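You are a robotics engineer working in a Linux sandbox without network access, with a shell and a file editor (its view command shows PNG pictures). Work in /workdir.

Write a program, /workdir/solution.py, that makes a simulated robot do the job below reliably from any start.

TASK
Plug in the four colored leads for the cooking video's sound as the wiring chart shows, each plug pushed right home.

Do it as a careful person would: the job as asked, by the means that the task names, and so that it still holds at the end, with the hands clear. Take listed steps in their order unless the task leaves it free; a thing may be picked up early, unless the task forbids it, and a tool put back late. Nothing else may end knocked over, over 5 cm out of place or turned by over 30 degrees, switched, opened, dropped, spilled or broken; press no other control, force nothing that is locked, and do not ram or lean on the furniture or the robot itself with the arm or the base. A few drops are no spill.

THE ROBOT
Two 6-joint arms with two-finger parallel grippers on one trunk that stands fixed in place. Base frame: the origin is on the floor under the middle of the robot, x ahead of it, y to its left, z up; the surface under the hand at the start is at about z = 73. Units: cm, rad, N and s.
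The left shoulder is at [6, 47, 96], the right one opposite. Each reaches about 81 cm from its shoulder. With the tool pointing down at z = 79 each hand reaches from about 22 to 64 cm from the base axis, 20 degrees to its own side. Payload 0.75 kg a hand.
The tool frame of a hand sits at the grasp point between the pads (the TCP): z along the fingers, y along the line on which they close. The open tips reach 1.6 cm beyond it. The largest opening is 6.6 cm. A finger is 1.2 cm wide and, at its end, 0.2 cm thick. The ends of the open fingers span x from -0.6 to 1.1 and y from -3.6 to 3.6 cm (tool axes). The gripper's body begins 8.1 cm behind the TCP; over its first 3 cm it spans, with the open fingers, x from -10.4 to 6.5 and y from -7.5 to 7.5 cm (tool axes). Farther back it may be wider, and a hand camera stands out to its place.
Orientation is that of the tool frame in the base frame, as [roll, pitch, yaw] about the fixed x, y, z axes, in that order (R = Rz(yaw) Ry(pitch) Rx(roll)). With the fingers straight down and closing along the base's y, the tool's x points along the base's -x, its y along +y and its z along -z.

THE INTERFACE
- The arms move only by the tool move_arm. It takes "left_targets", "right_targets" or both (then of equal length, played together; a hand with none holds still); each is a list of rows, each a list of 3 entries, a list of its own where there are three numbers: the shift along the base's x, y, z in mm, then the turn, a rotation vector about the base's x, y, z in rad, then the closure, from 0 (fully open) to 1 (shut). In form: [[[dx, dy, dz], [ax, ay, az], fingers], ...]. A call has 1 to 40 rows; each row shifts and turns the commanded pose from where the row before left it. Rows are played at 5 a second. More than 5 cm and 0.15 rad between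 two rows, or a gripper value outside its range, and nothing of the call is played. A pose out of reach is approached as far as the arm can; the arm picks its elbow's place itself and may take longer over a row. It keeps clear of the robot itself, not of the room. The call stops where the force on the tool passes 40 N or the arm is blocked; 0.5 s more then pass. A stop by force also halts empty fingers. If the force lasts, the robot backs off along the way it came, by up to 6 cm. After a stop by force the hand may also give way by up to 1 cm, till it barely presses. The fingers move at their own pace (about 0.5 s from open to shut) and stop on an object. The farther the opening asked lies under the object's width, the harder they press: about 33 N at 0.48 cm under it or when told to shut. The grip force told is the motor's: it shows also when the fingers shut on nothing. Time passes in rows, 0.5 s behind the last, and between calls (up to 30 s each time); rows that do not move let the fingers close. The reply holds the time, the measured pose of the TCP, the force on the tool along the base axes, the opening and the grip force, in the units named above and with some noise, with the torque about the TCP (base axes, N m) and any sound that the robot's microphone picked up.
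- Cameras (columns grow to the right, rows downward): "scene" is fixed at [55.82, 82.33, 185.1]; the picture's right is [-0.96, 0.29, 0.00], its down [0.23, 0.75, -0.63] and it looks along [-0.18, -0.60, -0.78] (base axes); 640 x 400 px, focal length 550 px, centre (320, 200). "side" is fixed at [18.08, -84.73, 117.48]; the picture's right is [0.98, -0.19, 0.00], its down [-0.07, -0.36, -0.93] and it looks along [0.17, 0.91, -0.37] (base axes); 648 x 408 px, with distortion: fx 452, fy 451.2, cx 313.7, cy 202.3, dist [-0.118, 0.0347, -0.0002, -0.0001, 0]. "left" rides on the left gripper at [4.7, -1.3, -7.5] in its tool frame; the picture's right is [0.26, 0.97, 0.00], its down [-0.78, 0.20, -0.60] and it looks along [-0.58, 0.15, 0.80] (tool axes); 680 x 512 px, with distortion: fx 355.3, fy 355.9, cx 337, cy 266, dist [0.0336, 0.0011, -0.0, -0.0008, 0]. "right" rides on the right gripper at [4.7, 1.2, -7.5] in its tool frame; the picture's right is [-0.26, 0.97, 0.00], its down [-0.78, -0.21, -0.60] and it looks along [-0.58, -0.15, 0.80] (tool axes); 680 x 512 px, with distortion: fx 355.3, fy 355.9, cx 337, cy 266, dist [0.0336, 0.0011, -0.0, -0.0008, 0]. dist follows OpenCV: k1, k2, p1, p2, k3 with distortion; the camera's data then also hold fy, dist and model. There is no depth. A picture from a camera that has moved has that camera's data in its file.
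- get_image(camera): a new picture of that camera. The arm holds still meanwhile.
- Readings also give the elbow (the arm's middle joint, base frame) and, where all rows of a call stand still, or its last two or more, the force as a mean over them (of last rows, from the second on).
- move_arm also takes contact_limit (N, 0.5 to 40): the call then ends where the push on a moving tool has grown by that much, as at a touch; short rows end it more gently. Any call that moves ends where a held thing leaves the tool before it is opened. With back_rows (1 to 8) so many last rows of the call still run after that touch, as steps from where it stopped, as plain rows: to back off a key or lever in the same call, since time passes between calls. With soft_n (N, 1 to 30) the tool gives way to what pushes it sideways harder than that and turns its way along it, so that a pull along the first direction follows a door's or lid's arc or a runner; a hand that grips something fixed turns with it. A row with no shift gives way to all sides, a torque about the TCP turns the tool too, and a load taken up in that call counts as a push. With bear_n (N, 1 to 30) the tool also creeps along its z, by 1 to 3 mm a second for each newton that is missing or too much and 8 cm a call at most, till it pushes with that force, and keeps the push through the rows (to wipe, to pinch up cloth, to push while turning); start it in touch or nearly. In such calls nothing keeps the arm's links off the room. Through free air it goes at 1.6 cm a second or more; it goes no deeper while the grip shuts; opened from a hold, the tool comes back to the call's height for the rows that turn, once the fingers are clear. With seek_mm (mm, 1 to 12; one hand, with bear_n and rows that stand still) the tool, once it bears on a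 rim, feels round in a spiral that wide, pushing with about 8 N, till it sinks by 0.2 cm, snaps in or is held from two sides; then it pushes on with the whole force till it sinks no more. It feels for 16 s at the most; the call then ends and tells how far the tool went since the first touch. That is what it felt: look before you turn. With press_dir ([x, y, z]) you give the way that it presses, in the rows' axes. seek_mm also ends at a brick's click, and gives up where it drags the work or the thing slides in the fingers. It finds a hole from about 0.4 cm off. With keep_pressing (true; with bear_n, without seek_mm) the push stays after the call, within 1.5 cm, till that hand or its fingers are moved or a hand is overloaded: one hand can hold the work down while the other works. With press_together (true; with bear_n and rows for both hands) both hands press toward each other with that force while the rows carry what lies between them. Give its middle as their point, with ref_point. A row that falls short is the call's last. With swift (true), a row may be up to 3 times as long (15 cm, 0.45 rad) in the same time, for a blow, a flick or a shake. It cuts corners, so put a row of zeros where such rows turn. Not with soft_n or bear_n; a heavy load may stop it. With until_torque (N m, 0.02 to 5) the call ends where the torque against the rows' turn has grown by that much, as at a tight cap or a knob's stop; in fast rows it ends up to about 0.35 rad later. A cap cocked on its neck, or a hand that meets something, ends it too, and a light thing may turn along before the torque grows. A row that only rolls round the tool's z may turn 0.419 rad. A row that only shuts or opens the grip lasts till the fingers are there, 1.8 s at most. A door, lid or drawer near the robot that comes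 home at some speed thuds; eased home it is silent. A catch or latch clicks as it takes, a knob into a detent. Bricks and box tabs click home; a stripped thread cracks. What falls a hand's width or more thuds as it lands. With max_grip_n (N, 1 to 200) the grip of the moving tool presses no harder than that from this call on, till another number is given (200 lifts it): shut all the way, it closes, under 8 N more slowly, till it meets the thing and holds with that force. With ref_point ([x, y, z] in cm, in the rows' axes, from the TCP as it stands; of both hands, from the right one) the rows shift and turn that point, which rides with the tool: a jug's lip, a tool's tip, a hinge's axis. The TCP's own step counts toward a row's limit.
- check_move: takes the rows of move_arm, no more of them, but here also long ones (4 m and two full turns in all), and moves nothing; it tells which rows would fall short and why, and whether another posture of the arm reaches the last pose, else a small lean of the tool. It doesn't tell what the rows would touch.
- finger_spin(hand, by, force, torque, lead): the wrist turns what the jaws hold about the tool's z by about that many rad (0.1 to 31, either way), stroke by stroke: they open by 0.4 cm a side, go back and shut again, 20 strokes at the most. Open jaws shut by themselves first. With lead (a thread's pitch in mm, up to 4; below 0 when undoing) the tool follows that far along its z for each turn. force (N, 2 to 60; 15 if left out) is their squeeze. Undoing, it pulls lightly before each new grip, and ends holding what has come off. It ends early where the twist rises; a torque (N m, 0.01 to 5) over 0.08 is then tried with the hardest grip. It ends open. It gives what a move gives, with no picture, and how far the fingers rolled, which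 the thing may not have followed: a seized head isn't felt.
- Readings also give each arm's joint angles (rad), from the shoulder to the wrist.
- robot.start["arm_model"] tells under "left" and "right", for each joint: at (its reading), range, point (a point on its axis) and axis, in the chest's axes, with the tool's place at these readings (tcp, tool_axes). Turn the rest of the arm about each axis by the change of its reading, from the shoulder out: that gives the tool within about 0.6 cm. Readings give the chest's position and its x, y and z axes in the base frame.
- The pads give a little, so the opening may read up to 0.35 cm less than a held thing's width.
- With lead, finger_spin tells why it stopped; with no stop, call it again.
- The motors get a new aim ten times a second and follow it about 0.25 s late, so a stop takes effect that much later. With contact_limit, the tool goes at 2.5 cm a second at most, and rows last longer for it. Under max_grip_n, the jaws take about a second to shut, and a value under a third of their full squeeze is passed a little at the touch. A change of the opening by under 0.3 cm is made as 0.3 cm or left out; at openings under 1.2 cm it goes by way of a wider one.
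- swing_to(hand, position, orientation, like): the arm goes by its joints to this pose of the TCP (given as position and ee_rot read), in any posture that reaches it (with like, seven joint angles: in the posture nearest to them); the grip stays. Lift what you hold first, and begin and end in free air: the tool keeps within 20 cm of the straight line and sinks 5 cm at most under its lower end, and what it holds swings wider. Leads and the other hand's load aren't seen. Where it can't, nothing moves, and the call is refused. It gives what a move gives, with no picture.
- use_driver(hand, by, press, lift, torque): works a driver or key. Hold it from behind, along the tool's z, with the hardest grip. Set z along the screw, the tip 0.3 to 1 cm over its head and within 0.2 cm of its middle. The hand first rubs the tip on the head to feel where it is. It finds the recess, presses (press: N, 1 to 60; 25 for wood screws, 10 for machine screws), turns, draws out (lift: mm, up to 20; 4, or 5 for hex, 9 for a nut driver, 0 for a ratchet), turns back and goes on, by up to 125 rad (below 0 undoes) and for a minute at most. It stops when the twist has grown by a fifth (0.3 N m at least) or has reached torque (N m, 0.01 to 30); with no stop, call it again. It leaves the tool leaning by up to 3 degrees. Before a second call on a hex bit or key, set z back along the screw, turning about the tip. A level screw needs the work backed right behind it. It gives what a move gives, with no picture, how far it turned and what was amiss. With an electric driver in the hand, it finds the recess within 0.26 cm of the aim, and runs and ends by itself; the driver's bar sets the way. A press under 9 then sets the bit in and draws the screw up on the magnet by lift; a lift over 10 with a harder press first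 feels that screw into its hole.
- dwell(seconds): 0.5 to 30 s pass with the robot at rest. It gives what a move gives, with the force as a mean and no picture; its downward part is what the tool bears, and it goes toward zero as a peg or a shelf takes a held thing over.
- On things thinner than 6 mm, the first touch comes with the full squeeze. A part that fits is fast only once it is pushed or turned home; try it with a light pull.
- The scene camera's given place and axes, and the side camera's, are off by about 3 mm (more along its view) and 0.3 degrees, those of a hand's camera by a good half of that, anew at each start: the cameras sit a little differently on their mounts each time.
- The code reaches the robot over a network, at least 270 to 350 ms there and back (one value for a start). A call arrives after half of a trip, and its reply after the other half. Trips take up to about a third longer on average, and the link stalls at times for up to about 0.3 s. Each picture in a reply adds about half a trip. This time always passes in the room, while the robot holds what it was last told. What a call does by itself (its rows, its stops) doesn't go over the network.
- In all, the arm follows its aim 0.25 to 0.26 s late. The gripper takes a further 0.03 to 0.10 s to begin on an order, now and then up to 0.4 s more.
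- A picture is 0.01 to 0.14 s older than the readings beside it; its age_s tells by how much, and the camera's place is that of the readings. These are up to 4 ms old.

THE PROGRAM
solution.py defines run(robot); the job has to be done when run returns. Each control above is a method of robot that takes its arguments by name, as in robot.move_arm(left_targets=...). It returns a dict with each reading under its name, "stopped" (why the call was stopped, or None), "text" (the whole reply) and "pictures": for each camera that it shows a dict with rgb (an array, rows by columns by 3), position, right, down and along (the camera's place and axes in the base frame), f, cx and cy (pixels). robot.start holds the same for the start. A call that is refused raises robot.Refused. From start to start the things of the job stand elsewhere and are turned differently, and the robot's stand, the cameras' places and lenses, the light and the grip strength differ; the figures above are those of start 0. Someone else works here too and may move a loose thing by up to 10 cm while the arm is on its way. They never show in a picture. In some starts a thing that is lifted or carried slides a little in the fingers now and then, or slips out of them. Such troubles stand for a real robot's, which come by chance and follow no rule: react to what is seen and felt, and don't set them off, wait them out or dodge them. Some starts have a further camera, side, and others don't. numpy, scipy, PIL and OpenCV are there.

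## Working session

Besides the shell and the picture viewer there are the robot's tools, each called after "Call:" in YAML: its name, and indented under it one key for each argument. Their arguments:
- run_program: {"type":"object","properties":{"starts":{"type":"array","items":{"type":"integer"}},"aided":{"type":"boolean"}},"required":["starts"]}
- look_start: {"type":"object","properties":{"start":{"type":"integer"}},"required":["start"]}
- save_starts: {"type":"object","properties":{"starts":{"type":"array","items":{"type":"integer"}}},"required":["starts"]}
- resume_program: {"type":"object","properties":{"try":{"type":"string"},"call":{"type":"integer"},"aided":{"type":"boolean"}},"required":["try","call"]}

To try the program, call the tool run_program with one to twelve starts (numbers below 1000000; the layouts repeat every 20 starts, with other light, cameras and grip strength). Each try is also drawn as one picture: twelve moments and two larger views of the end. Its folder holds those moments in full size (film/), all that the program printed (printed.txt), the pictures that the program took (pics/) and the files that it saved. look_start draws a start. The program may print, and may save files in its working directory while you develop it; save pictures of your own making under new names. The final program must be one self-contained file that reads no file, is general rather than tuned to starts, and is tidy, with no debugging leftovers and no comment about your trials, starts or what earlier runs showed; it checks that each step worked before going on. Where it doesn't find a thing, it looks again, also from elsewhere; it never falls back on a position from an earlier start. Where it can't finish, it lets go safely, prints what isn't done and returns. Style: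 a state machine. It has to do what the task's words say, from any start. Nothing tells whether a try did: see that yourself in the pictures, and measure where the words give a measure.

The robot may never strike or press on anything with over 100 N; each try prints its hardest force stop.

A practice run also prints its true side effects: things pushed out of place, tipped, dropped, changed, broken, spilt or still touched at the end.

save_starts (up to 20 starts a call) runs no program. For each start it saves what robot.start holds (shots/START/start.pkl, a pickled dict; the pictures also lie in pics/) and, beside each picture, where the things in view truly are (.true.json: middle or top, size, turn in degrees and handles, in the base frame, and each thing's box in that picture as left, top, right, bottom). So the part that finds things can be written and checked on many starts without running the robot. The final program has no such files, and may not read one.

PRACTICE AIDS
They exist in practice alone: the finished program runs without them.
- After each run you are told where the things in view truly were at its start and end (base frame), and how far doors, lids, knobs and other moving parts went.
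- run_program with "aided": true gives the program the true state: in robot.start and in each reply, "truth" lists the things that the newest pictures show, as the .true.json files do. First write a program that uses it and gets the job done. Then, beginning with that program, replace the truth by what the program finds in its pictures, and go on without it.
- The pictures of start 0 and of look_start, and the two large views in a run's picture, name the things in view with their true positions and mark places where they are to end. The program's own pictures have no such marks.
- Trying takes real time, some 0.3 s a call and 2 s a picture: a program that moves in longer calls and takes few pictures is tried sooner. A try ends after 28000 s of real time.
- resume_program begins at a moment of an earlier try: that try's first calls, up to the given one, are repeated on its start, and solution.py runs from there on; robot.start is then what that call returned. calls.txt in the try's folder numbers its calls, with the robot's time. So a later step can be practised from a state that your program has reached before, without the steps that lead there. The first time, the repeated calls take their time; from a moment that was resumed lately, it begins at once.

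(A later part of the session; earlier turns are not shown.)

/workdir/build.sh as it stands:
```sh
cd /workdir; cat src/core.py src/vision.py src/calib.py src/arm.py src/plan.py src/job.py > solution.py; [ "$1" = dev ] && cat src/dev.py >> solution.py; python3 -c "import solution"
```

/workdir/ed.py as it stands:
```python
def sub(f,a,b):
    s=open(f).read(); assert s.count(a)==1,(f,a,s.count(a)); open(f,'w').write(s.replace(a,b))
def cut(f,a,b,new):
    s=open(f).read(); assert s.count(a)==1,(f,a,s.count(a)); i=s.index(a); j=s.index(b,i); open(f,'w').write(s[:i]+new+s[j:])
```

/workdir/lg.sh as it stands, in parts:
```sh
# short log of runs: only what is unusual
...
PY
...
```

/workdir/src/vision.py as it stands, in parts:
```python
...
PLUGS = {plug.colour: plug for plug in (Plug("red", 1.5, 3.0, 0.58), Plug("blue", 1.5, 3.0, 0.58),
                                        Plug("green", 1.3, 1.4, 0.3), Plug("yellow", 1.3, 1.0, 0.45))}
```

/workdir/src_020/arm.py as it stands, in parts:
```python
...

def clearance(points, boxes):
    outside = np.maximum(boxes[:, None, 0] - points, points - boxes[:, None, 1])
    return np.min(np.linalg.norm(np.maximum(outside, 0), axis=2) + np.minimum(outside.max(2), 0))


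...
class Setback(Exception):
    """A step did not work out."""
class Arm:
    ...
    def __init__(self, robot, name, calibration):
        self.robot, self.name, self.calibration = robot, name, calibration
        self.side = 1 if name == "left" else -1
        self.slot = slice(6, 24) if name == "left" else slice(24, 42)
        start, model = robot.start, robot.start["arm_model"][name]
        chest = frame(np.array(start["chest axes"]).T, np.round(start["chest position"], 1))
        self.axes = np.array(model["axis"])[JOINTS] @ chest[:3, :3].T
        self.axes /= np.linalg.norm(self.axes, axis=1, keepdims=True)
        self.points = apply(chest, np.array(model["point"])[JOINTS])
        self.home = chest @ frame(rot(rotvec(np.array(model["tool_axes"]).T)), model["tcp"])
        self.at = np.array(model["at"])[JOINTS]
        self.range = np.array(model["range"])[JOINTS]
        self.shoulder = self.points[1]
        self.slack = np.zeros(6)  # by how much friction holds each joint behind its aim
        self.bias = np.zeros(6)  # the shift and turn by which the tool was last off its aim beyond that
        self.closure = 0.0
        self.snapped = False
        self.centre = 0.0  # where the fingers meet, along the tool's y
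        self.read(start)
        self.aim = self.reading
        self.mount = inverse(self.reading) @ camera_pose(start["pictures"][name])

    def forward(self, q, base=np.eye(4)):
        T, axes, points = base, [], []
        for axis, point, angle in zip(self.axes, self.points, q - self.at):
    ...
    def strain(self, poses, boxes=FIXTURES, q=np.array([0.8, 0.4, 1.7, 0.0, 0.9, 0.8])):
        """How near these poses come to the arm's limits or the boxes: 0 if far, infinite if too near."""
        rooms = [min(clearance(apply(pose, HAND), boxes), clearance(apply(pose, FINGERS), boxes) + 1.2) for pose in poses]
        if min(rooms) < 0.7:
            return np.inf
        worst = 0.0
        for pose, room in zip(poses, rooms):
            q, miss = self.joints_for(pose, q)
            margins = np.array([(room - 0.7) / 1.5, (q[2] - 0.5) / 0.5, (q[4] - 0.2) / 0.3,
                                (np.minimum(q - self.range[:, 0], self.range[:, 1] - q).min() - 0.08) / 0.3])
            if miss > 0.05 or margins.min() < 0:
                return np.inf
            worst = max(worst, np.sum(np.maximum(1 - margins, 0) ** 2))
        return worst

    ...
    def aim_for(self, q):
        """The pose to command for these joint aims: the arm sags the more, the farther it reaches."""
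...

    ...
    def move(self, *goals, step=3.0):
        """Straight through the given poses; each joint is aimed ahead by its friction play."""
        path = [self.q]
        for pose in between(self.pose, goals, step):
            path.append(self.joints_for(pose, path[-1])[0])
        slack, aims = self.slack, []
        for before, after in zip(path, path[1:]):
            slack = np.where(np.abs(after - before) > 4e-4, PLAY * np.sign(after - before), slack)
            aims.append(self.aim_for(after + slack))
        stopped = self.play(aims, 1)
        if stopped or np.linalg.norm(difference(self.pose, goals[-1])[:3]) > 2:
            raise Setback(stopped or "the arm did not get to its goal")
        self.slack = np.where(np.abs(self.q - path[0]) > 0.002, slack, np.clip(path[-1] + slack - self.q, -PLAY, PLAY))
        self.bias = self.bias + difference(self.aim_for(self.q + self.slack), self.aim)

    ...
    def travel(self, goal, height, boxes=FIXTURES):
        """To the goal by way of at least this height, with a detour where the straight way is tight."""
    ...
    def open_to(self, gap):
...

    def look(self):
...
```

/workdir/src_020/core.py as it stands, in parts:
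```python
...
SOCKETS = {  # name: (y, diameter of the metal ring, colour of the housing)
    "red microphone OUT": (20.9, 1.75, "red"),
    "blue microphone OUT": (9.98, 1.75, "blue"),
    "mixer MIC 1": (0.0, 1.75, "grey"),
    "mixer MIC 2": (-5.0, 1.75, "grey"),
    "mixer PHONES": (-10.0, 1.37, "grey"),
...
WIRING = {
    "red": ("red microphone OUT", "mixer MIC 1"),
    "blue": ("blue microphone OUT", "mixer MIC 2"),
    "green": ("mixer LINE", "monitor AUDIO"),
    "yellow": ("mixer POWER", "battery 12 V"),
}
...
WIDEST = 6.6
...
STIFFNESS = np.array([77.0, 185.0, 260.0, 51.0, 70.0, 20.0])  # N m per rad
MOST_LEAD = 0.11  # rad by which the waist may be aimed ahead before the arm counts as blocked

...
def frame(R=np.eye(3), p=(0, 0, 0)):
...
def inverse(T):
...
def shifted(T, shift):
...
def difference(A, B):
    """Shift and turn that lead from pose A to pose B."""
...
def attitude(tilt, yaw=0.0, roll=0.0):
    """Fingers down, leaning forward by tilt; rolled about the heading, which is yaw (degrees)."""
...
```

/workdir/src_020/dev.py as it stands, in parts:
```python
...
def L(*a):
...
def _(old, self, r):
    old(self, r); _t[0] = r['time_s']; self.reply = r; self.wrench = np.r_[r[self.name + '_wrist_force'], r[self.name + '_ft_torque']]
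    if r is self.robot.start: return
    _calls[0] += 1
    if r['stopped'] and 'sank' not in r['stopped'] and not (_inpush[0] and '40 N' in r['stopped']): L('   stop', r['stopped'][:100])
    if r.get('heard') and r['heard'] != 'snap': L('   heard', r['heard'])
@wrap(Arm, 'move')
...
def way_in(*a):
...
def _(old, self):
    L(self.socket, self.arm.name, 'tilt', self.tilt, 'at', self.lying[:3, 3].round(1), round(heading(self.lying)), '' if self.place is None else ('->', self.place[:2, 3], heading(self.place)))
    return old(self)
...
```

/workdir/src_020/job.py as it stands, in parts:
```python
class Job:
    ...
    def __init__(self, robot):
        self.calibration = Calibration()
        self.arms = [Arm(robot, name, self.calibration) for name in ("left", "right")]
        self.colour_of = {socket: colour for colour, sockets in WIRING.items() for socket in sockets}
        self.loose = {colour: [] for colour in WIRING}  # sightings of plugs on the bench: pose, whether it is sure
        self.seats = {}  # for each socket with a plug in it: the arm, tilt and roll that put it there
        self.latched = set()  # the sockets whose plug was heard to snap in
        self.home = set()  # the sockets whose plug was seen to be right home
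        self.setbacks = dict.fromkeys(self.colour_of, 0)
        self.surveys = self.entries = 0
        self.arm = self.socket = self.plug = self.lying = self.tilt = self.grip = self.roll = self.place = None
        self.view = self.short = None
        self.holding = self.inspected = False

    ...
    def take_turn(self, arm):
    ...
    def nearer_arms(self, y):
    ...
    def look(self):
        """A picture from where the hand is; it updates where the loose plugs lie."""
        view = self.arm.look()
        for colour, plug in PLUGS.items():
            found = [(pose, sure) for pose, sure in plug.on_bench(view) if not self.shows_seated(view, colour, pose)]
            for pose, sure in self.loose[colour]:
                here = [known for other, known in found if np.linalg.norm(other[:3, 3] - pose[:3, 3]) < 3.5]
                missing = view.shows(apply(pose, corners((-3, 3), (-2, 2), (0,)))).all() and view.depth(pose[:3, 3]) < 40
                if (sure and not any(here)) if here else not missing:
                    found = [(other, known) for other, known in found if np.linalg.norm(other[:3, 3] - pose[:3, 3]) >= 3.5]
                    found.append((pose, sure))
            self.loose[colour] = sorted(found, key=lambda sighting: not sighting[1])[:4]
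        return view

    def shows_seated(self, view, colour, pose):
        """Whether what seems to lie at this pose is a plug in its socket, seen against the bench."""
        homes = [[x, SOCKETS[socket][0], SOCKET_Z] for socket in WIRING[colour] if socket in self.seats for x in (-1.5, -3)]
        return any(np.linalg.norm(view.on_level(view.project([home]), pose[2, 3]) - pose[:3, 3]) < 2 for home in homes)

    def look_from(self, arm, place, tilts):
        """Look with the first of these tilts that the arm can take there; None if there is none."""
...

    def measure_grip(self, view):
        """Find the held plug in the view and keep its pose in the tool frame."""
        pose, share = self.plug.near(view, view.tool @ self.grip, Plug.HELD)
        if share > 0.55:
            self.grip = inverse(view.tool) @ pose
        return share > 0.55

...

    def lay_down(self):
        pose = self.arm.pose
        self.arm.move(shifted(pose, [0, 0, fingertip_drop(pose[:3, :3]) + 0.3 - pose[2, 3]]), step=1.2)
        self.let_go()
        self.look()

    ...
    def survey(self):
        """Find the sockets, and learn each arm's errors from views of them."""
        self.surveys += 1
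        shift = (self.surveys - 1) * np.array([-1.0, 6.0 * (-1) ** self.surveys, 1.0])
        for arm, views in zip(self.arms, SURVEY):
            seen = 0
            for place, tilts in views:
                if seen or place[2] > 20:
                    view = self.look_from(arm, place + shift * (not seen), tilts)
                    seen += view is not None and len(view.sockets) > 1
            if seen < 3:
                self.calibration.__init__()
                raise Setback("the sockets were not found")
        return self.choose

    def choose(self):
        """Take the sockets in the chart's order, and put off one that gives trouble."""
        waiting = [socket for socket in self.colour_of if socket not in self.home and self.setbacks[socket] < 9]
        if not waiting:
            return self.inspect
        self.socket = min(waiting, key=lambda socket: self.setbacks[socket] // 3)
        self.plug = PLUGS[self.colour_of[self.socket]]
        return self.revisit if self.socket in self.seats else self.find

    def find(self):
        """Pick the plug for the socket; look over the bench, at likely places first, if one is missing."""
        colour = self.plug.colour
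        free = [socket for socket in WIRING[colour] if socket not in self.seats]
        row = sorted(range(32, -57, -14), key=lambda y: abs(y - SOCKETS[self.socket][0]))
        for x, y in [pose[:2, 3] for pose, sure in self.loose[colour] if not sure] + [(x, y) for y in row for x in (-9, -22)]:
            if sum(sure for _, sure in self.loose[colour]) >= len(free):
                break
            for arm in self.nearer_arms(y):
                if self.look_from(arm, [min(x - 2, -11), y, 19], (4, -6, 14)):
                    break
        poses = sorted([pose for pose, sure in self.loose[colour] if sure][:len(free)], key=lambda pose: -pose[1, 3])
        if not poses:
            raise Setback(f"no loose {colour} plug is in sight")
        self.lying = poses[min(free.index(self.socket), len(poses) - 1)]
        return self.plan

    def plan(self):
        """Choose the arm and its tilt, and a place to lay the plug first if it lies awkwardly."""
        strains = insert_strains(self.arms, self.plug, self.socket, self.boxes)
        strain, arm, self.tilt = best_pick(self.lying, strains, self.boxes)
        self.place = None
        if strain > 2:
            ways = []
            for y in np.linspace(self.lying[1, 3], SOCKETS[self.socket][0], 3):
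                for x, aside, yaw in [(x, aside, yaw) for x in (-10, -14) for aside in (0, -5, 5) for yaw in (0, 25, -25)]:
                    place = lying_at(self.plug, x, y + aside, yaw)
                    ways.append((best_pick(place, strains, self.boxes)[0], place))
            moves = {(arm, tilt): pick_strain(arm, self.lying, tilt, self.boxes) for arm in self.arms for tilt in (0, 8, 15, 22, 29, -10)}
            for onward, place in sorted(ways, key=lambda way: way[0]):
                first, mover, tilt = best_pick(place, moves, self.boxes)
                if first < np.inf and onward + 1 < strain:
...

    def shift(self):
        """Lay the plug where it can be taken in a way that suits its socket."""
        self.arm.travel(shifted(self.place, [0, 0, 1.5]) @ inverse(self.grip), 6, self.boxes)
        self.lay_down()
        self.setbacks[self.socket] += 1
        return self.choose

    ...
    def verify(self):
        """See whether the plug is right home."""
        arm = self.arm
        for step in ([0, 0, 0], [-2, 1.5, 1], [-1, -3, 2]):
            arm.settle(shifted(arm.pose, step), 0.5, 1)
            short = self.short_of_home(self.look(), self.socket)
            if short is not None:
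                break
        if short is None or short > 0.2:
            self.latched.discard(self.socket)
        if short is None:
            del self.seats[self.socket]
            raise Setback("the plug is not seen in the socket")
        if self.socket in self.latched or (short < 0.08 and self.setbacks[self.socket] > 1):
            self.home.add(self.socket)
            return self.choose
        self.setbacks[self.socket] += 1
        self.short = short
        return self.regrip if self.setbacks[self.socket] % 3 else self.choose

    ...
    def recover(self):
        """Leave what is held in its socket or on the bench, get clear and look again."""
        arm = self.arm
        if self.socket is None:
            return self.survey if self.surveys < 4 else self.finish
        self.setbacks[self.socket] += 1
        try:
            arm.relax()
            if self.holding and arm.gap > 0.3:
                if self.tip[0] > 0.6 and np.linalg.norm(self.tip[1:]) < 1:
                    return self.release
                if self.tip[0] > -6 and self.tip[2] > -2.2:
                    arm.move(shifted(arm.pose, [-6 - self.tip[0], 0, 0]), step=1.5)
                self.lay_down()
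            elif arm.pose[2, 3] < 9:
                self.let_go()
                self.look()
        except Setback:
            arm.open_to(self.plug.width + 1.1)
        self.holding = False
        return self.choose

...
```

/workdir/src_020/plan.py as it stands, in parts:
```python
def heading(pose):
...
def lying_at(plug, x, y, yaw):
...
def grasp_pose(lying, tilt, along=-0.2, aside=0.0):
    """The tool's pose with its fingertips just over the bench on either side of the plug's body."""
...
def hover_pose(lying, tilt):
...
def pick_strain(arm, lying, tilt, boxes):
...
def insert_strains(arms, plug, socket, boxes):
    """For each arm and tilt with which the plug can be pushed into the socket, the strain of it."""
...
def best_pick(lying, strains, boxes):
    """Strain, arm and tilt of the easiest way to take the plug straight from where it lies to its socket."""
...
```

```bash
cd /workdir && python3 - <<'EOF'
from ed import *
f='src/core.py'
sub(f,'''def clearance(''','''STAND = np.array([(-20, -70, 0), (18.5, 70, 82)])  # the robot's own stand, in the base frame


def clearance(''')
sub(f,"rack\n])\n\n\nSTAND","rack\n])\nSTAND")
sub(f,"MOST_LEAD =","MOST_BIAS = np.array([1.6, 1.6, 1.6, 0.05, 0.05, 0.05])  # cm and rad; a greater miss means that something is in the way\nMOST_LEAD =")
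f='src/arm.py'
sub(f,'''        rooms = [min(''','''        boxes = np.r_[boxes, [STAND + self.calibration.x[:3]]]
        rooms = [min(''')
sub(f,'''                self.aim = self.reading
                break
''','''                self.aim = self.reading
                break
            if any("out of reach" in key for key in reply):
                self.aim = self.aim_for(self.q + self.slack)
''')
sub(f,'''            raise Setback(stopped or "the arm did not''','''            self.bias = np.zeros(6)
            raise Setback(stopped or "the arm did not''')
sub(f,"self.bias = self.bias + difference(self.aim_for(self.q + self.slack), self.aim)","self.bias = np.clip(self.bias + difference(self.aim_for(self.q + self.slack), self.aim), -MOST_BIAS, MOST_BIAS)")

f='src/job.py'
sub(f,'''            for pose, sure in self.loose[colour]:
                here''','''            view.plugs[colour] = list(found)
            for pose, sure in self.loose[colour]:
                here''')
sub(f,'''    def shows_seated(''','''    def forget(self, pose):
        self.loose[self.plug.colour] = [sighting for sighting in self.loose[self.plug.colour] if sighting[0] is not pose]

    def shows_seated(''')
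sub(f,'''    def measure_grip(''','''    def search(self, colour):
        """Look over the bench, at likely places first, while a loose plug of this colour is missing."""
        free = [SOCKETS[socket][0] for socket in WIRING[colour] if socket not in self.seats]
        row = sorted(range(32, -57, -14), key=lambda y: abs(y - np.mean(free)))
        for x, y in [pose[:2, 3] for pose, sure in self.loose[colour] if not sure] + [(x, y) for y in row for x in (-9, -21)]:
            if sum(sure for _, sure in self.loose[colour]) >= len(free):
                break
            for arm in self.nearer_arms(y):
                if self.look_from(arm, [min(x - 2, -11), y, 19], (4, -6, 14)):
                    break

    def plug_for(self, socket):
        """Where the loose plug lies that is to go into this socket; None if there is none."""
        colour = self.colour_of[socket]
        free = [other for other in WIRING[colour] if other not in self.seats]
        poses = sorted([pose for pose, _ in self.loose[colour][:len(free)]], key=lambda pose: -pose[1, 3])
        return poses[min(free.index(socket), len(poses) - 1)] if poses and socket in free else None

    def other_plugs(self, own):
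        return np.reshape([pose[:2, 3] for sightings in self.loose.values() for pose, _ in sightings if pose is not own], (-1, 2))

    def disturbance(self, socket):
        """How much taking its plug to this socket would drag the lead, and sweep over or cover the loose plugs."""
        lying = self.plug_for(socket)
        if lying is None:
            return 0.0
        low, high = sorted([lying[1, 3], SOCKETS[socket][0]])
        others = self.other_plugs(lying)[:, 1]
        return 0.05 * (high - low) + np.sum(np.clip(1.5 - np.maximum(low - others, others - high) / 3, 0, 1))

    def clutter(self, place):
        """How many loose plugs and hanging leads there are near this place on the bench."""
        plugs = (np.abs(self.other_plugs(None if self.socket in self.awkward else self.lying) - place[:2, 3]) < [8, 4]).all(1)
        return plugs.sum() + sum(abs(SOCKETS[socket][0] - place[1, 3]) < 3 for socket in self.seats)

    def measure_grip(''')
sub(f,'''                raise Setback("the sockets were not found")
''','''                raise Setback("the sockets were not found")
        for colour in WIRING:
            self.search(colour)
''')
cut(f,'    def choose(self','    def shift(self','''    def choose(self):
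        """Take the socket next that disturbs the other leads least, and put off one that gives trouble."""
        waiting = [socket for socket in self.colour_of if socket not in self.home and self.setbacks[socket] < 12]
        if not waiting:
            return self.inspect
        self.socket = min(waiting, key=lambda socket: (self.setbacks[socket] // 4, self.disturbance(socket)))
        self.plug = PLUGS[self.colour_of[self.socket]]
        return self.revisit if self.socket in self.seats else self.find

    def find(self):
        self.search(self.plug.colour)
        self.lying = self.plug_for(self.socket)
        if self.lying is None:
            raise Setback(f"no loose {self.plug.colour} plug is in sight")
        return self.plan

    def plan(self):
        """Choose the arm and its tilt, and a place to lay the plug first if it lies awkwardly."""
        strains = insert_strains(self.arms, self.plug, self.socket, self.boxes)
        strain, arm, self.tilt = best_pick(self.lying, strains, self.boxes)
        strain += 9 * (self.socket in self.awkward)
        self.place = None
        if strain > 2:
            ways = []
            for y in np.linspace(self.lying[1, 3], SOCKETS[self.socket][0], 3):
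                for x, aside, yaw in [(x, aside, yaw) for x in (-10, -14) for aside in (0, -5, 5) for yaw in (0, 25, -25)]:
                    place = lying_at(self.plug, x, y + aside, yaw)
                    detour = 0.03 * np.linalg.norm(place[:3, 3] - self.lying[:3, 3])
                    ways.append((best_pick(place, strains, self.boxes)[0] + self.clutter(place) + detour, place))
            moves = {(arm, tilt): pick_strain(arm, self.lying, tilt, self.boxes) for arm in self.arms for tilt in (0, 8, 15, 22, 29, -10)}
            for onward, place in sorted(ways, key=lambda way: way[0]):
                first, mover, tilt = best_pick(place, moves, self.boxes)
                if first < np.inf and onward + 1 < strain:
                    arm, self.tilt, self.place = mover, tilt, place
                    break
        if arm is None:
            self.forget(self.lying)
            raise Setback("the plug lies out of reach")
        self.take_turn(arm)
        return self.approach

    def approach(self):
        """Hover over the plug and see where exactly it lies now."""
        arm = self.arm
        arm.closure = 0.25
        arm.travel(hover_pose(self.lying, self.tilt), 9, self.boxes)
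        for _ in range(4):
            self.forget(self.lying)
            self.view = self.look()
            sightings = [(np.linalg.norm(pose[:3, 3] - self.lying[:3, 3]), pose) for pose, _ in self.view.plugs[self.plug.colour]]
            moved, pose = min(sightings, key=lambda sighting: sighting[0], default=(np.inf, None))
            if moved > 3.5 or pick_strain(arm, pose, self.tilt, self.boxes) > pick_strain(arm, self.lying, self.tilt, self.boxes) + 1.5:
                raise Setback("the plug does not lie as it did")
            turned, self.lying = abs(difference(pose, self.lying)[5]), pose
            if moved < 1.0 and turned < 0.15:
                return self.grasp
            arm.move(hover_pose(self.lying, self.tilt))
        raise Setback("the plug does not lie still")

    def grasp(self):
        """Come down where no lead is in the way and take the plug: by its body, or by its sleeve where that has failed."""
        arm, plug = self.arm, self.plug
        by_sleeve = self.socket in self.awkward and self.place is not None
        self.awkward ^= {self.socket}
        self.inspected = False
        behind, covered = way_in(self.view, plug, self.lying)
        along, behind, opening = (-2.7, 0, 2.0) if by_sleeve else (-0.2, behind, plug.width + 1.4)
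        arm.closure = 1 - opening / WIDEST
        steps = [(behind, height) for height in (2.6, 1.8, 0.9, 0.3)] + [(k, 0.15) for k in np.arange(behind - 1, 0, -1)] + [(0, 0)]
        for back, height in steps:
            goal = shifted(grasp_pose(self.lying, self.tilt, along - back, -arm.centre), [0, 0, height])
            arm.move(goal, step=1.2)
            if height < 0.5 and arm.pose[2, 3] > goal[2, 3] + 0.7:
                raise Setback("the fingers came down on something")
        self.grip = inverse(arm.pose) @ self.lying
        arm.open_to(0)
        self.holding = arm.gap > 0.2
        if not self.holding or (not by_sleeve and abs(arm.gap - plug.width + 0.1) > 0.2):
            raise Setback(f"the fingers closed to {arm.gap} cm, not on the plug alone")
        self.grip = frame(attitude(self.tilt).T, self.grip[:3, 3] * [1, 0, 1] + [0, arm.centre, 0])
        self.forget(self.lying)
        self.lift(covered)
        if not by_sleeve:
            if not self.measure_grip(arm.look()):
                raise Setback("the plug is not seen between the fingers")
            arm.centre = self.grip[1, 3]
        self.awkward.discard(self.socket)
        return self.carry if self.place is None else self.shift

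''')
sub(f,'''    def lay_down(self''','''    def lift(self, covered):
        """Raise the plug off the bench, drawing it out from under a lead that lies across it."""
        arm, back = self.arm, -self.lying[:3, 0] * [1, 1, 0]
        pulls = [shifted(arm.pose, back * way + [0, 0, 0.3]) for way in np.linspace(0, (self.plug.pin + 3.5) * covered, 5)]
        pulls = pulls[:1] + [pose for pose in pulls[1:] if covered and arm.strain([pose], self.boxes, arm.q) < np.inf]
        arm.move(*pulls, shifted(pulls[-1], [0, 0, 1.7]), step=1.0)

    def lay_down(self''')
sub(f,"        self.latched = set()","        self.awkward = set()  # the sockets whose plug could not be taken as it lay\n        self.latched = set()")
sub(f,"return self.regrip if self.setbacks[self.socket] % 3 else","return self.regrip if self.setbacks[self.socket] % 4 else")
sub(f,"self.holding and arm.gap > 0.3:","self.holding and arm.gap > 0.2:")
sub('src/dev.py',"    if r.get('heard') and","    for k in r:\n        if 'out of reach' in k: L('   REACH', r[k][:110])\n    if r.get('heard') and")
sub('src/dev.py',"heading(self.place)))","heading(self.place), 'TUG' * (self.socket in self.awkward)))")
EOF
sh build.sh dev
```

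```text
Traceback (most recent call last):
  File "<stdin>", line 3, in <module>
  File "/workdir/ed.py", line 2, in sub
    s=open(f).read(); assert s.count(a)==1,(f,a,s.count(a)); open(f,'w').write(s.replace(a,b))
                             ^^^^^^^^^^^^^
AssertionError: ('src/core.py', 'def clearance(', 0)
```

Call:
run_program:
  starts: [2,3,5,7]

```text
start 2: the program ran to its end; ended at 600 s after 312 calls; force stops 15, the hardest at 47 N; side effects: none; picture: runs/024_start2/film.png
truly, at the start (base frame, cm): red lead middle [31.7, 24.2, 73.4]; red plug middle [39.9, 34.3, 73.7], turned -59.0 degrees; red plug middle [44.0, 27.4, 73.7], turned -60.0 degrees; blue lead middle [31.9, 14.7, 73.3]; blue plug middle [44.3, 17.2, 73.8], turned -99.0 degrees; blue plug middle [43.6, 9.1, 73.7], turned -97.0 degrees; green lead middle [32.7, -2.5, 73.3]; green plug middle [44.1, -6.2, 73.6], turned -127.0 degrees; green plug middle [39.3, -12.5, 73.6], turned -127.0 degrees; yellow lead middle [24.3, -32.1, 73.0]; yellow plug middle [35.7, -29.4, 73.6], turned -97.0 degrees; yellow plug middle [34.8, -37.4, 73.6], turned -97.0 degrees; first mixer knob middle [57.0, 7.8, 81.4], turned to 0.0 degrees (shut 0.0, open 270.0); second mixer knob middle [57.0, 3.8, 81.4], turned to 0.0 degrees (shut 0.0, open 270.0); mixer phones knob middle [57.0, -0.1, 81.4], turned to 0.0 degrees (shut 0.0, open 270.0); mixer line knob middle [57.0, -4.1, 81.4], turned to 0.0 degrees (shut 0.0, open 270.0)
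truly, at the end (base frame, cm): red lead middle [47.0, 23.6, 76.6]; red plug middle [52.3, 30.0, 77.6], turned -90.0 degrees; red plug middle [52.1, 9.0, 77.6], turned -91.0 degrees; blue lead middle [39.6, 17.8, 73.4]; blue plug middle [47.7, 10.5, 73.8], turned -153.0 degrees; blue plug middle [44.4, 4.8, 73.7], turned -147.0 degrees; green lead middle [32.7, -2.7, 73.3]; green plug middle [44.1, -6.2, 73.6], turned -127.0 degrees; green plug middle [39.3, -12.5, 73.6], turned -127.0 degrees; yellow lead middle [24.3, -32.1, 73.0]; yellow plug middle [35.7, -29.4, 73.6], turned -97.0 degrees; yellow plug middle [34.8, -37.4, 73.6], turned -97.0 degrees; bean jar middle [30.6, -52.5, 78.2], turned -107.0 degrees; bean jar middle [30.6, -61.5, 78.2], turned -90.0 degrees; vented sprouter lid middle [47.8, 61.2, 74.5], turned 1.0 degrees; bean jar middle [30.6, -70.5, 78.2], turned -73.0 degrees
truly, parts that move: first mixer knob turns from 0 (shut) to 270 (open) degrees: 0 at the start, 0 to 0 on the way, 0 at the end; second mixer knob turns from 0 (shut) to 270 (open) degrees: 0 at the start, 0 to 0 on the way, 0 at the end; mixer phones knob turns from 0 (shut) to 270 (open) degrees: 0 at the start, 0 to 0 on the way, 0 at the end; mixer line knob turns from 0 (shut) to 270 (open) degrees: 0 at the start, 0 to 0 on the way, 0 at the end
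d not get to its goal
[28] mixer MIC 2: the arm did not get to its goal
[28] mixer MIC 2: the arm did not get to its goal
[28] mixer MIC 2: the arm did not get to its goal
[28] mixer LINE: the arm did not get to its goal
[28] mixer LINE: the arm did not get to its goal
[28] mixer LINE: the arm did not get to its goal
[28] monitor AUDIO: the arm did not get to its goal
[28] monitor AUDIO: the arm did not get to its goal
[28] monitor AUDIO: the arm did not get to its goal
[28] mixer POWER: the arm did not get to its goal
[28] mixer POWER: the arm did not get to its goal
[28] mixer POWER: the arm did not get to its goal
[28] battery 12 V: the arm did not get to its goal
[28] battery 12 V: the arm did not get to its goal
[28] battery 12 V: the arm did not get to its goal
[28] red microphone OUT: the arm did not get to its goal
[28] red microphone OUT: the arm did not get to its goal
[28] red microphone OUT: the arm did not get to its goal
[28] mixer MIC 1: the arm did not get to its goal
[28] mixer MIC 1: the arm did not get to its goal
[28] mixer MIC 1: stopped in row 5 (left hand): the force on the tool passed its limit at 40 N (the readings are fr
[28] red microphone OUT: stopped in row 6 (left hand): the force on the tool passed its limit at 40 N (the readings
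[28] red microphone OUT: the arm did not get to its goal
[28] red microphone OUT: the arm did not get to its goal
[28] mixer MIC 1: the arm did not get to its goal
[28] mixer MIC 1: the arm did not get to its goal
[28] mixer MIC 1: the arm did not get to its goal
[28] red microphone OUT: stopped in row 5 (left hand): the force on the tool passed its limit at 40 N (the readings
[28] red microphone OUT: the arm did not get to its goal
[28] red microphone OUT: the arm did not get to its goal
[28] mixer MIC 1: the arm did not get to its goal
[28] mixer MIC 1: the arm did not get to its goal
[28] mixer MIC 1: the arm did not get to its goal
[28] The left hand is not parked: the arm did not get to its goal
[28] Not done: the red lead is not home in the red microphone OUT.
[28] Not done: the red lead is not home in the mixer MIC 1.
[28] Not done: the blue lead is not home in the blue microphone OUT.
[28] Not done: the blue lead is not home in the mixer MIC 2.
[28] Not done: the green lead is not home in the mixer LINE.
[28] Not done: the green lead is not home in the monitor AUDIO.
[28] Not done: the yellow lead is not home in the mixer POWER.
[28] Not done: the yellow lead is not home in the battery 12 V.

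start 3: the program ran to its end; ended at 597 s after 292 calls; force stops 2, the hardest at 40 N; side effects: none; picture: runs/024_start3/film.png
truly, at the start (base frame, cm): red lead middle [32.2, 34.9, 73.3]; red plug middle [44.9, 34.4, 73.7], turned -110.0 degrees; red plug middle [42.2, 26.9, 73.7], turned -110.0 degrees; blue lead middle [33.8, 0.9, 73.3]; blue plug middle [43.4, 9.3, 73.7], turned -67.0 degrees; blue plug middle [46.5, 2.0, 73.7], turned -67.0 degrees; green lead middle [33.9, -21.1, 73.3]; green plug middle [41.7, -12.8, 73.6], turned -53.0 degrees; green plug middle [46.6, -19.2, 73.6], turned -53.0 degrees; yellow lead middle [33.5, -37.1, 73.3]; yellow plug middle [40.4, -27.5, 73.6], turned -55.0 degrees; yellow plug middle [44.9, -34.1, 73.6], turned -55.0 degrees; mixer line knob middle [57.0, -4.1, 81.4], turned to 0.0 degrees (shut 0.0, open 270.0); first mixer knob middle [57.0, 7.8, 81.4], turned to 0.0 degrees (shut 0.0, open 270.0); second mixer knob middle [57.0, 3.8, 81.4], turned to 0.0 degrees (shut 0.0, open 270.0); mixer phones knob middle [57.0, -0.1, 81.4], turned to 0.0 degrees (shut 0.0, open 270.0)
truly, at the end (base frame, cm): red lead middle [41.5, 20.7, 77.9]; red plug middle [52.3, 30.0, 77.6], turned -90.0 degrees; red plug middle [52.2, 9.0, 77.6], turned -90.0 degrees; blue lead middle [40.3, 11.7, 74.9]; blue plug middle [52.3, 19.0, 77.6], turned -90.0 degrees; blue plug middle [52.3, 4.0, 77.6], turned -90.0 degrees; green lead middle [40.4, -11.1, 74.9]; green plug middle [51.5, -6.0, 77.6], turned -90.0 degrees; green plug middle [51.5, -20.3, 77.6], turned -90.0 degrees; yellow lead middle [40.7, -22.7, 75.0]; yellow plug middle [51.2, -11.0, 77.6], turned -89.0 degrees; yellow plug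 middle [51.3, -34.7, 77.6], turned -90.0 degrees; bean jar middle [30.6, -52.5, 78.2], turned -107.0 degrees; bean jar middle [30.6, -61.5, 78.2], turned -90.0 degrees; bean jar middle [30.6, -70.5, 78.2], turned -73.0 degrees; vented sprouter lid middle [47.8, 61.2, 74.5], turned 1.0 degrees
truly, parts that move: mixer line knob turns from 0 (shut) to 270 (open) degrees: 0 at the start, 0 to 0 on the way, 0 at the end; first mixer knob turns from 0 (shut) to 270 (open) degrees: 0 at the start, 0 to 0 on the way, 0 at the end; second mixer knob turns from 0 (shut) to 270 (open) degrees: 0 at the start, 0 to 0 on the way, 0 at the end; mixer phones knob turns from 0 (shut) to 270 (open) degrees: 0 at the start, 0 to 0 on the way, 0 at the end

start 5: the program ran to its end; ended at 486 s after 228 calls; force stops 2, the hardest at 61 N; side effects: none; picture: runs/024_start5/film.png
truly, at the start (base frame, cm): red lead middle [25.7, 17.0, 73.4]; red plug middle [36.7, 23.3, 73.7], turned -78.0 degrees; red plug middle [38.3, 15.4, 73.7], turned -79.0 degrees; blue lead middle [24.7, 1.2, 73.3]; blue plug middle [37.4, 3.1, 73.7], turned -101.0 degrees; blue plug middle [36.0, -4.8, 73.7], turned -100.0 degrees; green lead middle [26.4, -26.2, 73.3]; green plug middle [38.3, -24.3, 73.6], turned -100.0 degrees; green plug middle [36.8, -32.2, 73.6], turned -100.0 degrees; yellow lead middle [31.4, -43.9, 73.3]; yellow plug middle [43.1, -42.0, 73.6], turned -101.0 degrees; yellow plug middle [41.5, -49.9, 73.6], turned -101.0 degrees; first mixer knob middle [52.0, -2.2, 81.4], turned to 0.0 degrees (shut 0.0, open 270.0); second mixer knob middle [52.0, -6.2, 81.4], turned to 0.0 degrees (shut 0.0, open 270.0); mixer phones knob middle [52.0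, -10.1, 81.4], turned to 0.0 degrees (shut 0.0, open 270.0); mixer line knob middle [52.0, -14.1, 81.4], turned to 0.0 degrees (shut 0.0, open 270.0)
truly, at the end (base frame, cm): red lead middle [35.6, 10.6, 74.8]; red plug middle [47.3, 20.0, 77.6], turned -90.0 degrees; red plug middle [47.3, -1.0, 77.6], turned -90.0 degrees; blue lead middle [25.9, -0.8, 73.5]; blue plug middle [41.4, -7.4, 73.8], turned -116.0 degrees; blue plug middle [30.3, -5.8, 73.7], turned -107.0 degrees; green lead middle [26.4, -26.2, 73.3]; green plug middle [38.3, -24.3, 73.6], turned -100.0 degrees; green plug middle [36.8, -32.2, 73.6], turned -100.0 degrees; yellow lead middle [31.4, -43.9, 73.3]; yellow plug middle [43.1, -42.0, 73.6], turned -101.0 degrees; yellow plug middle [41.5, -49.9, 73.6], turned -101.0 degrees; bean jar middle [25.6, -62.5, 78.2], turned -107.0 degrees; mixer line knob middle [52.0, -14.1, 81.4], turned to 0.0 degrees (shut 0.0, open 270.0); mixer phones knob middle [52.0, -10.1, 81.4], turned to 0.0 degrees (shut 0.0, open 270.0); bean jar middle [25.6, -71.5, 78.2], turned -90.0 degrees
truly, parts that move: first mixer knob turns from 0 (shut) to 270 (open) degrees: 0 at the start, 0 to 0 on the way, 0 at the end; second mixer knob turns from 0 (shut) to 270 (open) degrees: 0 at the start, 0 to 0 on the way, 0 at the end; mixer phones knob turns from 0 (shut) to 270 (open) degrees: 0 at the start, 0 to 0 on the way, 0 at the end; mixer line knob turns from 0 (shut) to 270 (open) degrees: 0 at the start, 0 to 0 on the way, 0 at the end
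7] mixer POWER: the arm did not get to its goal
[27] battery 12 V: the arm did not get to its goal
[27] battery 12 V: the arm did not get to its goal
[27] battery 12 V: the arm did not get to its goal
[27] blue microphone OUT: the arm did not get to its goal
[27] blue microphone OUT: the arm did not get to its goal
[27] blue microphone OUT: the arm did not get to its goal
[27] mixer MIC 2: the arm did not get to its goal
[27] mixer MIC 2: the arm did not get to its goal
[27] mixer MIC 2: the arm did not get to its goal
[27] mixer LINE: the arm did not get to its goal
[27] mixer LINE: the arm did not get to its goal
[27] mixer LINE: the arm did not get to its goal
[27] monitor AUDIO: the arm did not get to its goal
[27] monitor AUDIO: the arm did not get to its goal
[27] monitor AUDIO: the arm did not get to its goal
[27] mixer POWER: the arm did not get to its goal
[27] mixer POWER: the arm did not get to its goal
[27] mixer POWER: the arm did not get to its goal
[27] battery 12 V: the arm did not get to its goal
[27] battery 12 V: the arm did not get to its goal
[27] battery 12 V: the arm did not get to its goal
[27] blue microphone OUT: the arm did not get to its goal
[27] blue microphone OUT: the arm did not get to its goal
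[27] blue microphone OUT: the arm did not get to its goal
[27] mixer MIC 2: the arm did not get to its goal
[27] mixer MIC 2: the arm did not get to its goal
[27] mixer MIC 2: the arm did not get to its goal
[27] mixer LINE: the arm did not get to its goal
[27] mixer LINE: the arm did not get to its goal
[27] mixer LINE: the arm did not get to its goal
[27] monitor AUDIO: the arm did not get to its goal
[27] monitor AUDIO: the arm did not get to its goal
[27] monitor AUDIO: the arm did not get to its goal
[27] mixer POWER: the arm did not get to its goal
[27] mixer POWER: the arm did not get to its goal
[27] mixer POWER: the arm did not get to its goal
[27] battery 12 V: the arm did not get to its goal
[27] battery 12 V: the arm did not get to its goal
[27] battery 12 V: the arm did not get to its goal
[27] red microphone OUT: the arm did not get to its goal
[29] Not done: the blue lead is not home in the blue microphone OUT.
[29] Not done: the blue lead is not home in the mixer MIC 2.
[29] Not done: the green lead is not home in the mixer LINE.
[29] Not done: the green lead is not home in the monitor AUDIO.
[29] Not done: the yellow lead is not home in the mixer POWER.
[29] Not done: the yellow lead is not home in the battery 12 V.

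start 7: the program ran to its end; ended at 605 s after 302 calls; force stops 4, the hardest at 40 N; side effects: none; picture: runs/024_start7/film.png
truly, at the start (base frame, cm): red lead middle [26.2, 16.9, 73.2]; red plug middle [35.4, 26.3, 73.7], turned -62.0 degrees; red plug middle [38.7, 18.4, 73.7], turned -64.0 degrees; blue lead middle [31.6, 3.6, 73.5]; blue plug middle [45.2, 4.0, 73.7], turned -104.0 degrees; blue plug middle [41.2, -2.6, 73.7], turned -102.0 degrees; green lead middle [33.6, -12.0, 73.4]; green plug middle [45.0, -8.3, 73.6], turned -95.0 degrees; green plug middle [45.0, -16.6, 73.6], turned -91.0 degrees; yellow lead middle [30.4, -27.1, 73.3]; yellow plug middle [41.7, -24.0, 73.6], turned -93.0 degrees; yellow plug middle [41.2, -31.9, 73.6], turned -95.0 degrees; first mixer knob middle [57.0, 7.8, 81.4], turned to 0.0 degrees (shut 0.0, open 270.0); second mixer knob middle [57.0, 3.9, 81.4], turned to 0.0 degrees (shut 0.0, open 270.0); mixer phones knob middle [57.1, -0.1, 81.4], turned to 0.0 degrees (shut 0.0, open 270.0); mixer line knob middle [57.1, -4.1, 81.4], turned to 0.0 degrees (shut 0.0, open 270.0)
truly, at the end (base frame, cm): red lead middle [40.7, 19.5, 74.7]; red plug middle [52.3, 30.0, 77.6], turned -90.0 degrees; red plug middle [52.3, 9.0, 77.6], turned -90.0 degrees; blue lead middle [43.2, 8.9, 75.8]; blue plug middle [52.3, 4.0, 77.6], turned -90.0 degrees; blue plug middle [52.3, 19.0, 77.6], turned -90.0 degrees; green lead middle [43.8, -6.2, 75.4]; green plug middle [51.5, -6.0, 77.6], turned -91.0 degrees; green plug middle [51.5, -20.2, 77.6], turned -91.0 degrees; yellow lead middle [41.6, -20.8, 75.1]; yellow plug middle [51.3, -11.0, 77.6], turned -90.0 degrees; yellow plug middle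 [51.3, -34.7, 77.6], turned -89.0 degrees; bean jar middle [30.6, -52.5, 78.2], turned -107.0 degrees; bean jar middle [30.6, -61.5, 78.2], turned -90.0 degrees; bean jar middle [30.6, -70.5, 78.2], turned -73.0 degrees; vented sprouter lid middle [47.8, 61.2, 74.5], turned 1.0 degrees
truly, parts that move: first mixer knob turns from 0 (shut) to 270 (open) degrees: 0 at the start, 0 to 0 on the way, 0 at the end; second mixer knob turns from 0 (shut) to 270 (open) degrees: 0 at the start, 0 to 0 on the way, 0 at the end; mixer phones knob turns from 0 (shut) to 270 (open) degrees: 0 at the start, 0 to 0 on the way, 0 at the end; mixer line knob turns from 0 (shut) to 270 (open) degrees: 0 at the start, 0 to 0 on the way, 0 at the end
[24] blue microphone OUT: the plug is not where it was
[49] mixer POWER: the plug is not where it was
```

```bash
cd /workdir && sh lg.sh 024 | cut -c1-170 | head -70
```

```text
== runs/024_start2
[12 c27 t45] red microphone OUT left tilt 41 at [-13.6  24.7   0.7] 31
[14 c37 t59]    grip True [ 0.69 -0.25  1.89] pitch 19.9 share 0.60 ring False gap 1.38 tip [-9.33  5.45 -4.02]
[23 c92 t176] blue microphone OUT left tilt 41 at [-9.3  8.3  0.8] -8
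[24 c94 t180] !! blue microphone OUT: the plug is not where it was
[26 c101 t190] blue microphone OUT left tilt 22 at [-10.5  -1.1   0.7] -36
[28 c105 t196]    way in (3, np.False_)
[28 c114 t209] !! blue microphone OUT: the arm did not get to its goal
[28 c116 t212]    stop stopped in row 2 (left hand): the force on the tool passed its limit at 40 N (the readings are from
[28 c118 t217] !! blue microphone OUT: the arm did not get to its goal
[28 c120 t223] !! mixer MIC 2: the arm did not get to its goal
[28 c122 t227] !! mixer MIC 2: the arm did not get to its goal
[28 c124 t230] !! mixer MIC 2: the arm did not get to its goal
[28 c126 t235] !! mixer LINE: the arm did not get to its goal
[28 c128 t239] !! mixer LINE: the arm did not get to its goal
[28 c130 t243] !! mixer LINE: the arm did not get to its goal
[28 c132 t247] !! monitor AUDIO: the arm did not get to its goal
[28 c134 t251] !! monitor AUDIO: the arm did not get to its goal
[28 c136 t256] !! monitor AUDIO: the arm did not get to its goal
[28 c138 t260] !! mixer POWER: the arm did not get to its goal
[28 c140 t264] !! mixer POWER: the arm did not get to its goal
[28 c142 t268] !! mixer POWER: the arm did not get to its goal
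[28 c144 t272] !! battery 12 V: the arm did not get to its goal
[28 c146 t277] !! battery 12 V: the arm did not get to its goal
[28 c148 t281] !! battery 12 V: the arm did not get to its goal
[28 c150 t286] !! blue microphone OUT: the arm did not get to its goal
[28 c152 t290] !! blue microphone OUT: the arm did not get to its goal
[28 c154 t294] !! blue microphone OUT: the arm did not get to its goal
[28 c156 t299] !! mixer MIC 2: the arm did not get to its goal
[28 c158 t303] !! mixer MIC 2: the arm did not get to its goal
[28 c160 t307] !! mixer MIC 2: the arm did not get to its goal
[28 c162 t311] !! mixer LINE: the arm did not get to its goal
[28 c164 t315] !! mixer LINE: the arm did not get to its goal
[28 c166 t319] !! mixer LINE: the arm did not get to its goal
[28 c168 t324] !! monitor AUDIO: the arm did not get to its goal
[28 c170 t328] !! monitor AUDIO: the arm did not get to its goal
[28 c172 t332] !! monitor AUDIO: the arm did not get to its goal
[28 c174 t337] !! mixer POWER: the arm did not get to its goal
[28 c176 t341] !! mixer POWER: the arm did not get to its goal
[28 c178 t345] !! mixer POWER: the arm did not get to its goal
[28 c180 t350] !! battery 12 V: the arm did not get to its goal
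[28 c182 t354] !! battery 12 V: the arm did not get to its goal
[28 c184 t359] !! battery 12 V: the arm did not get to its goal
[28 c186 t364] !! blue microphone OUT: the arm did not get to its goal
[28 c188 t368] !! blue microphone OUT: the arm did not get to its goal
[28 c190 t372] !! blue microphone OUT: the arm did not get to its goal
[28 c192 t377] !! mixer MIC 2: the arm did not get to its goal
[28 c194 t381] !! mixer MIC 2: the arm did not get to its goal
[28 c196 t385] !! mixer MIC 2: the arm did not get to its goal
[28 c198 t389] !! mixer LINE: the arm did not get to its goal
[28 c200 t394] !! mixer LINE: the arm did not get to its goal
[28 c202 t398] !! mixer LINE: the arm did not get to its goal
[28 c204 t402] !! monitor AUDIO: the arm did not get to its goal
[28 c206 t407] !! monitor AUDIO: the arm did not get to its goal
[28 c208 t411] !! monitor AUDIO: the arm did not get to its goal
[28 c210 t415] !! mixer POWER: the arm did not get to its goal
[28 c212 t420] !! mixer POWER: the arm did not get to its goal
[28 c214 t424] !! mixer POWER: the arm did not get to its goal
[28 c216 t428] !! battery 12 V: the arm did not get to its goal
[28 c218 t433] !! battery 12 V: the arm did not get to its goal
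[28 c220 t437] !! battery 12 V: the arm did not get to its goal
[28 c222 t442] !! red microphone OUT: the arm did not get to its goal
[28 c225 t447]    stop stopped in row 3 (left hand): the held thing left the tool; the commanded pose is now the measured o
[28 c227 t450] !! red microphone OUT: the arm did not get to its goal
[28 c228 t453]    stop stopped in row 6 (left hand): the force on the tool passed its limit at 40 N (the readings are from
[28 c232 t459] !! red microphone OUT: the arm did not get to its goal
[28 c237 t469] !! mixer MIC 1: the arm did not get to its goal
[28 c240 t474]    stop stopped in row 5 (left hand): the force on the tool passed its limit at 45 N (the readings are from
[28 c242 t478] !! mixer MIC 1: the arm did not get to its goal
[28 c245 t483]    stop stopped in row 6 (left hand): the force on the tool passed its limit at 40 N (the readings are from
```

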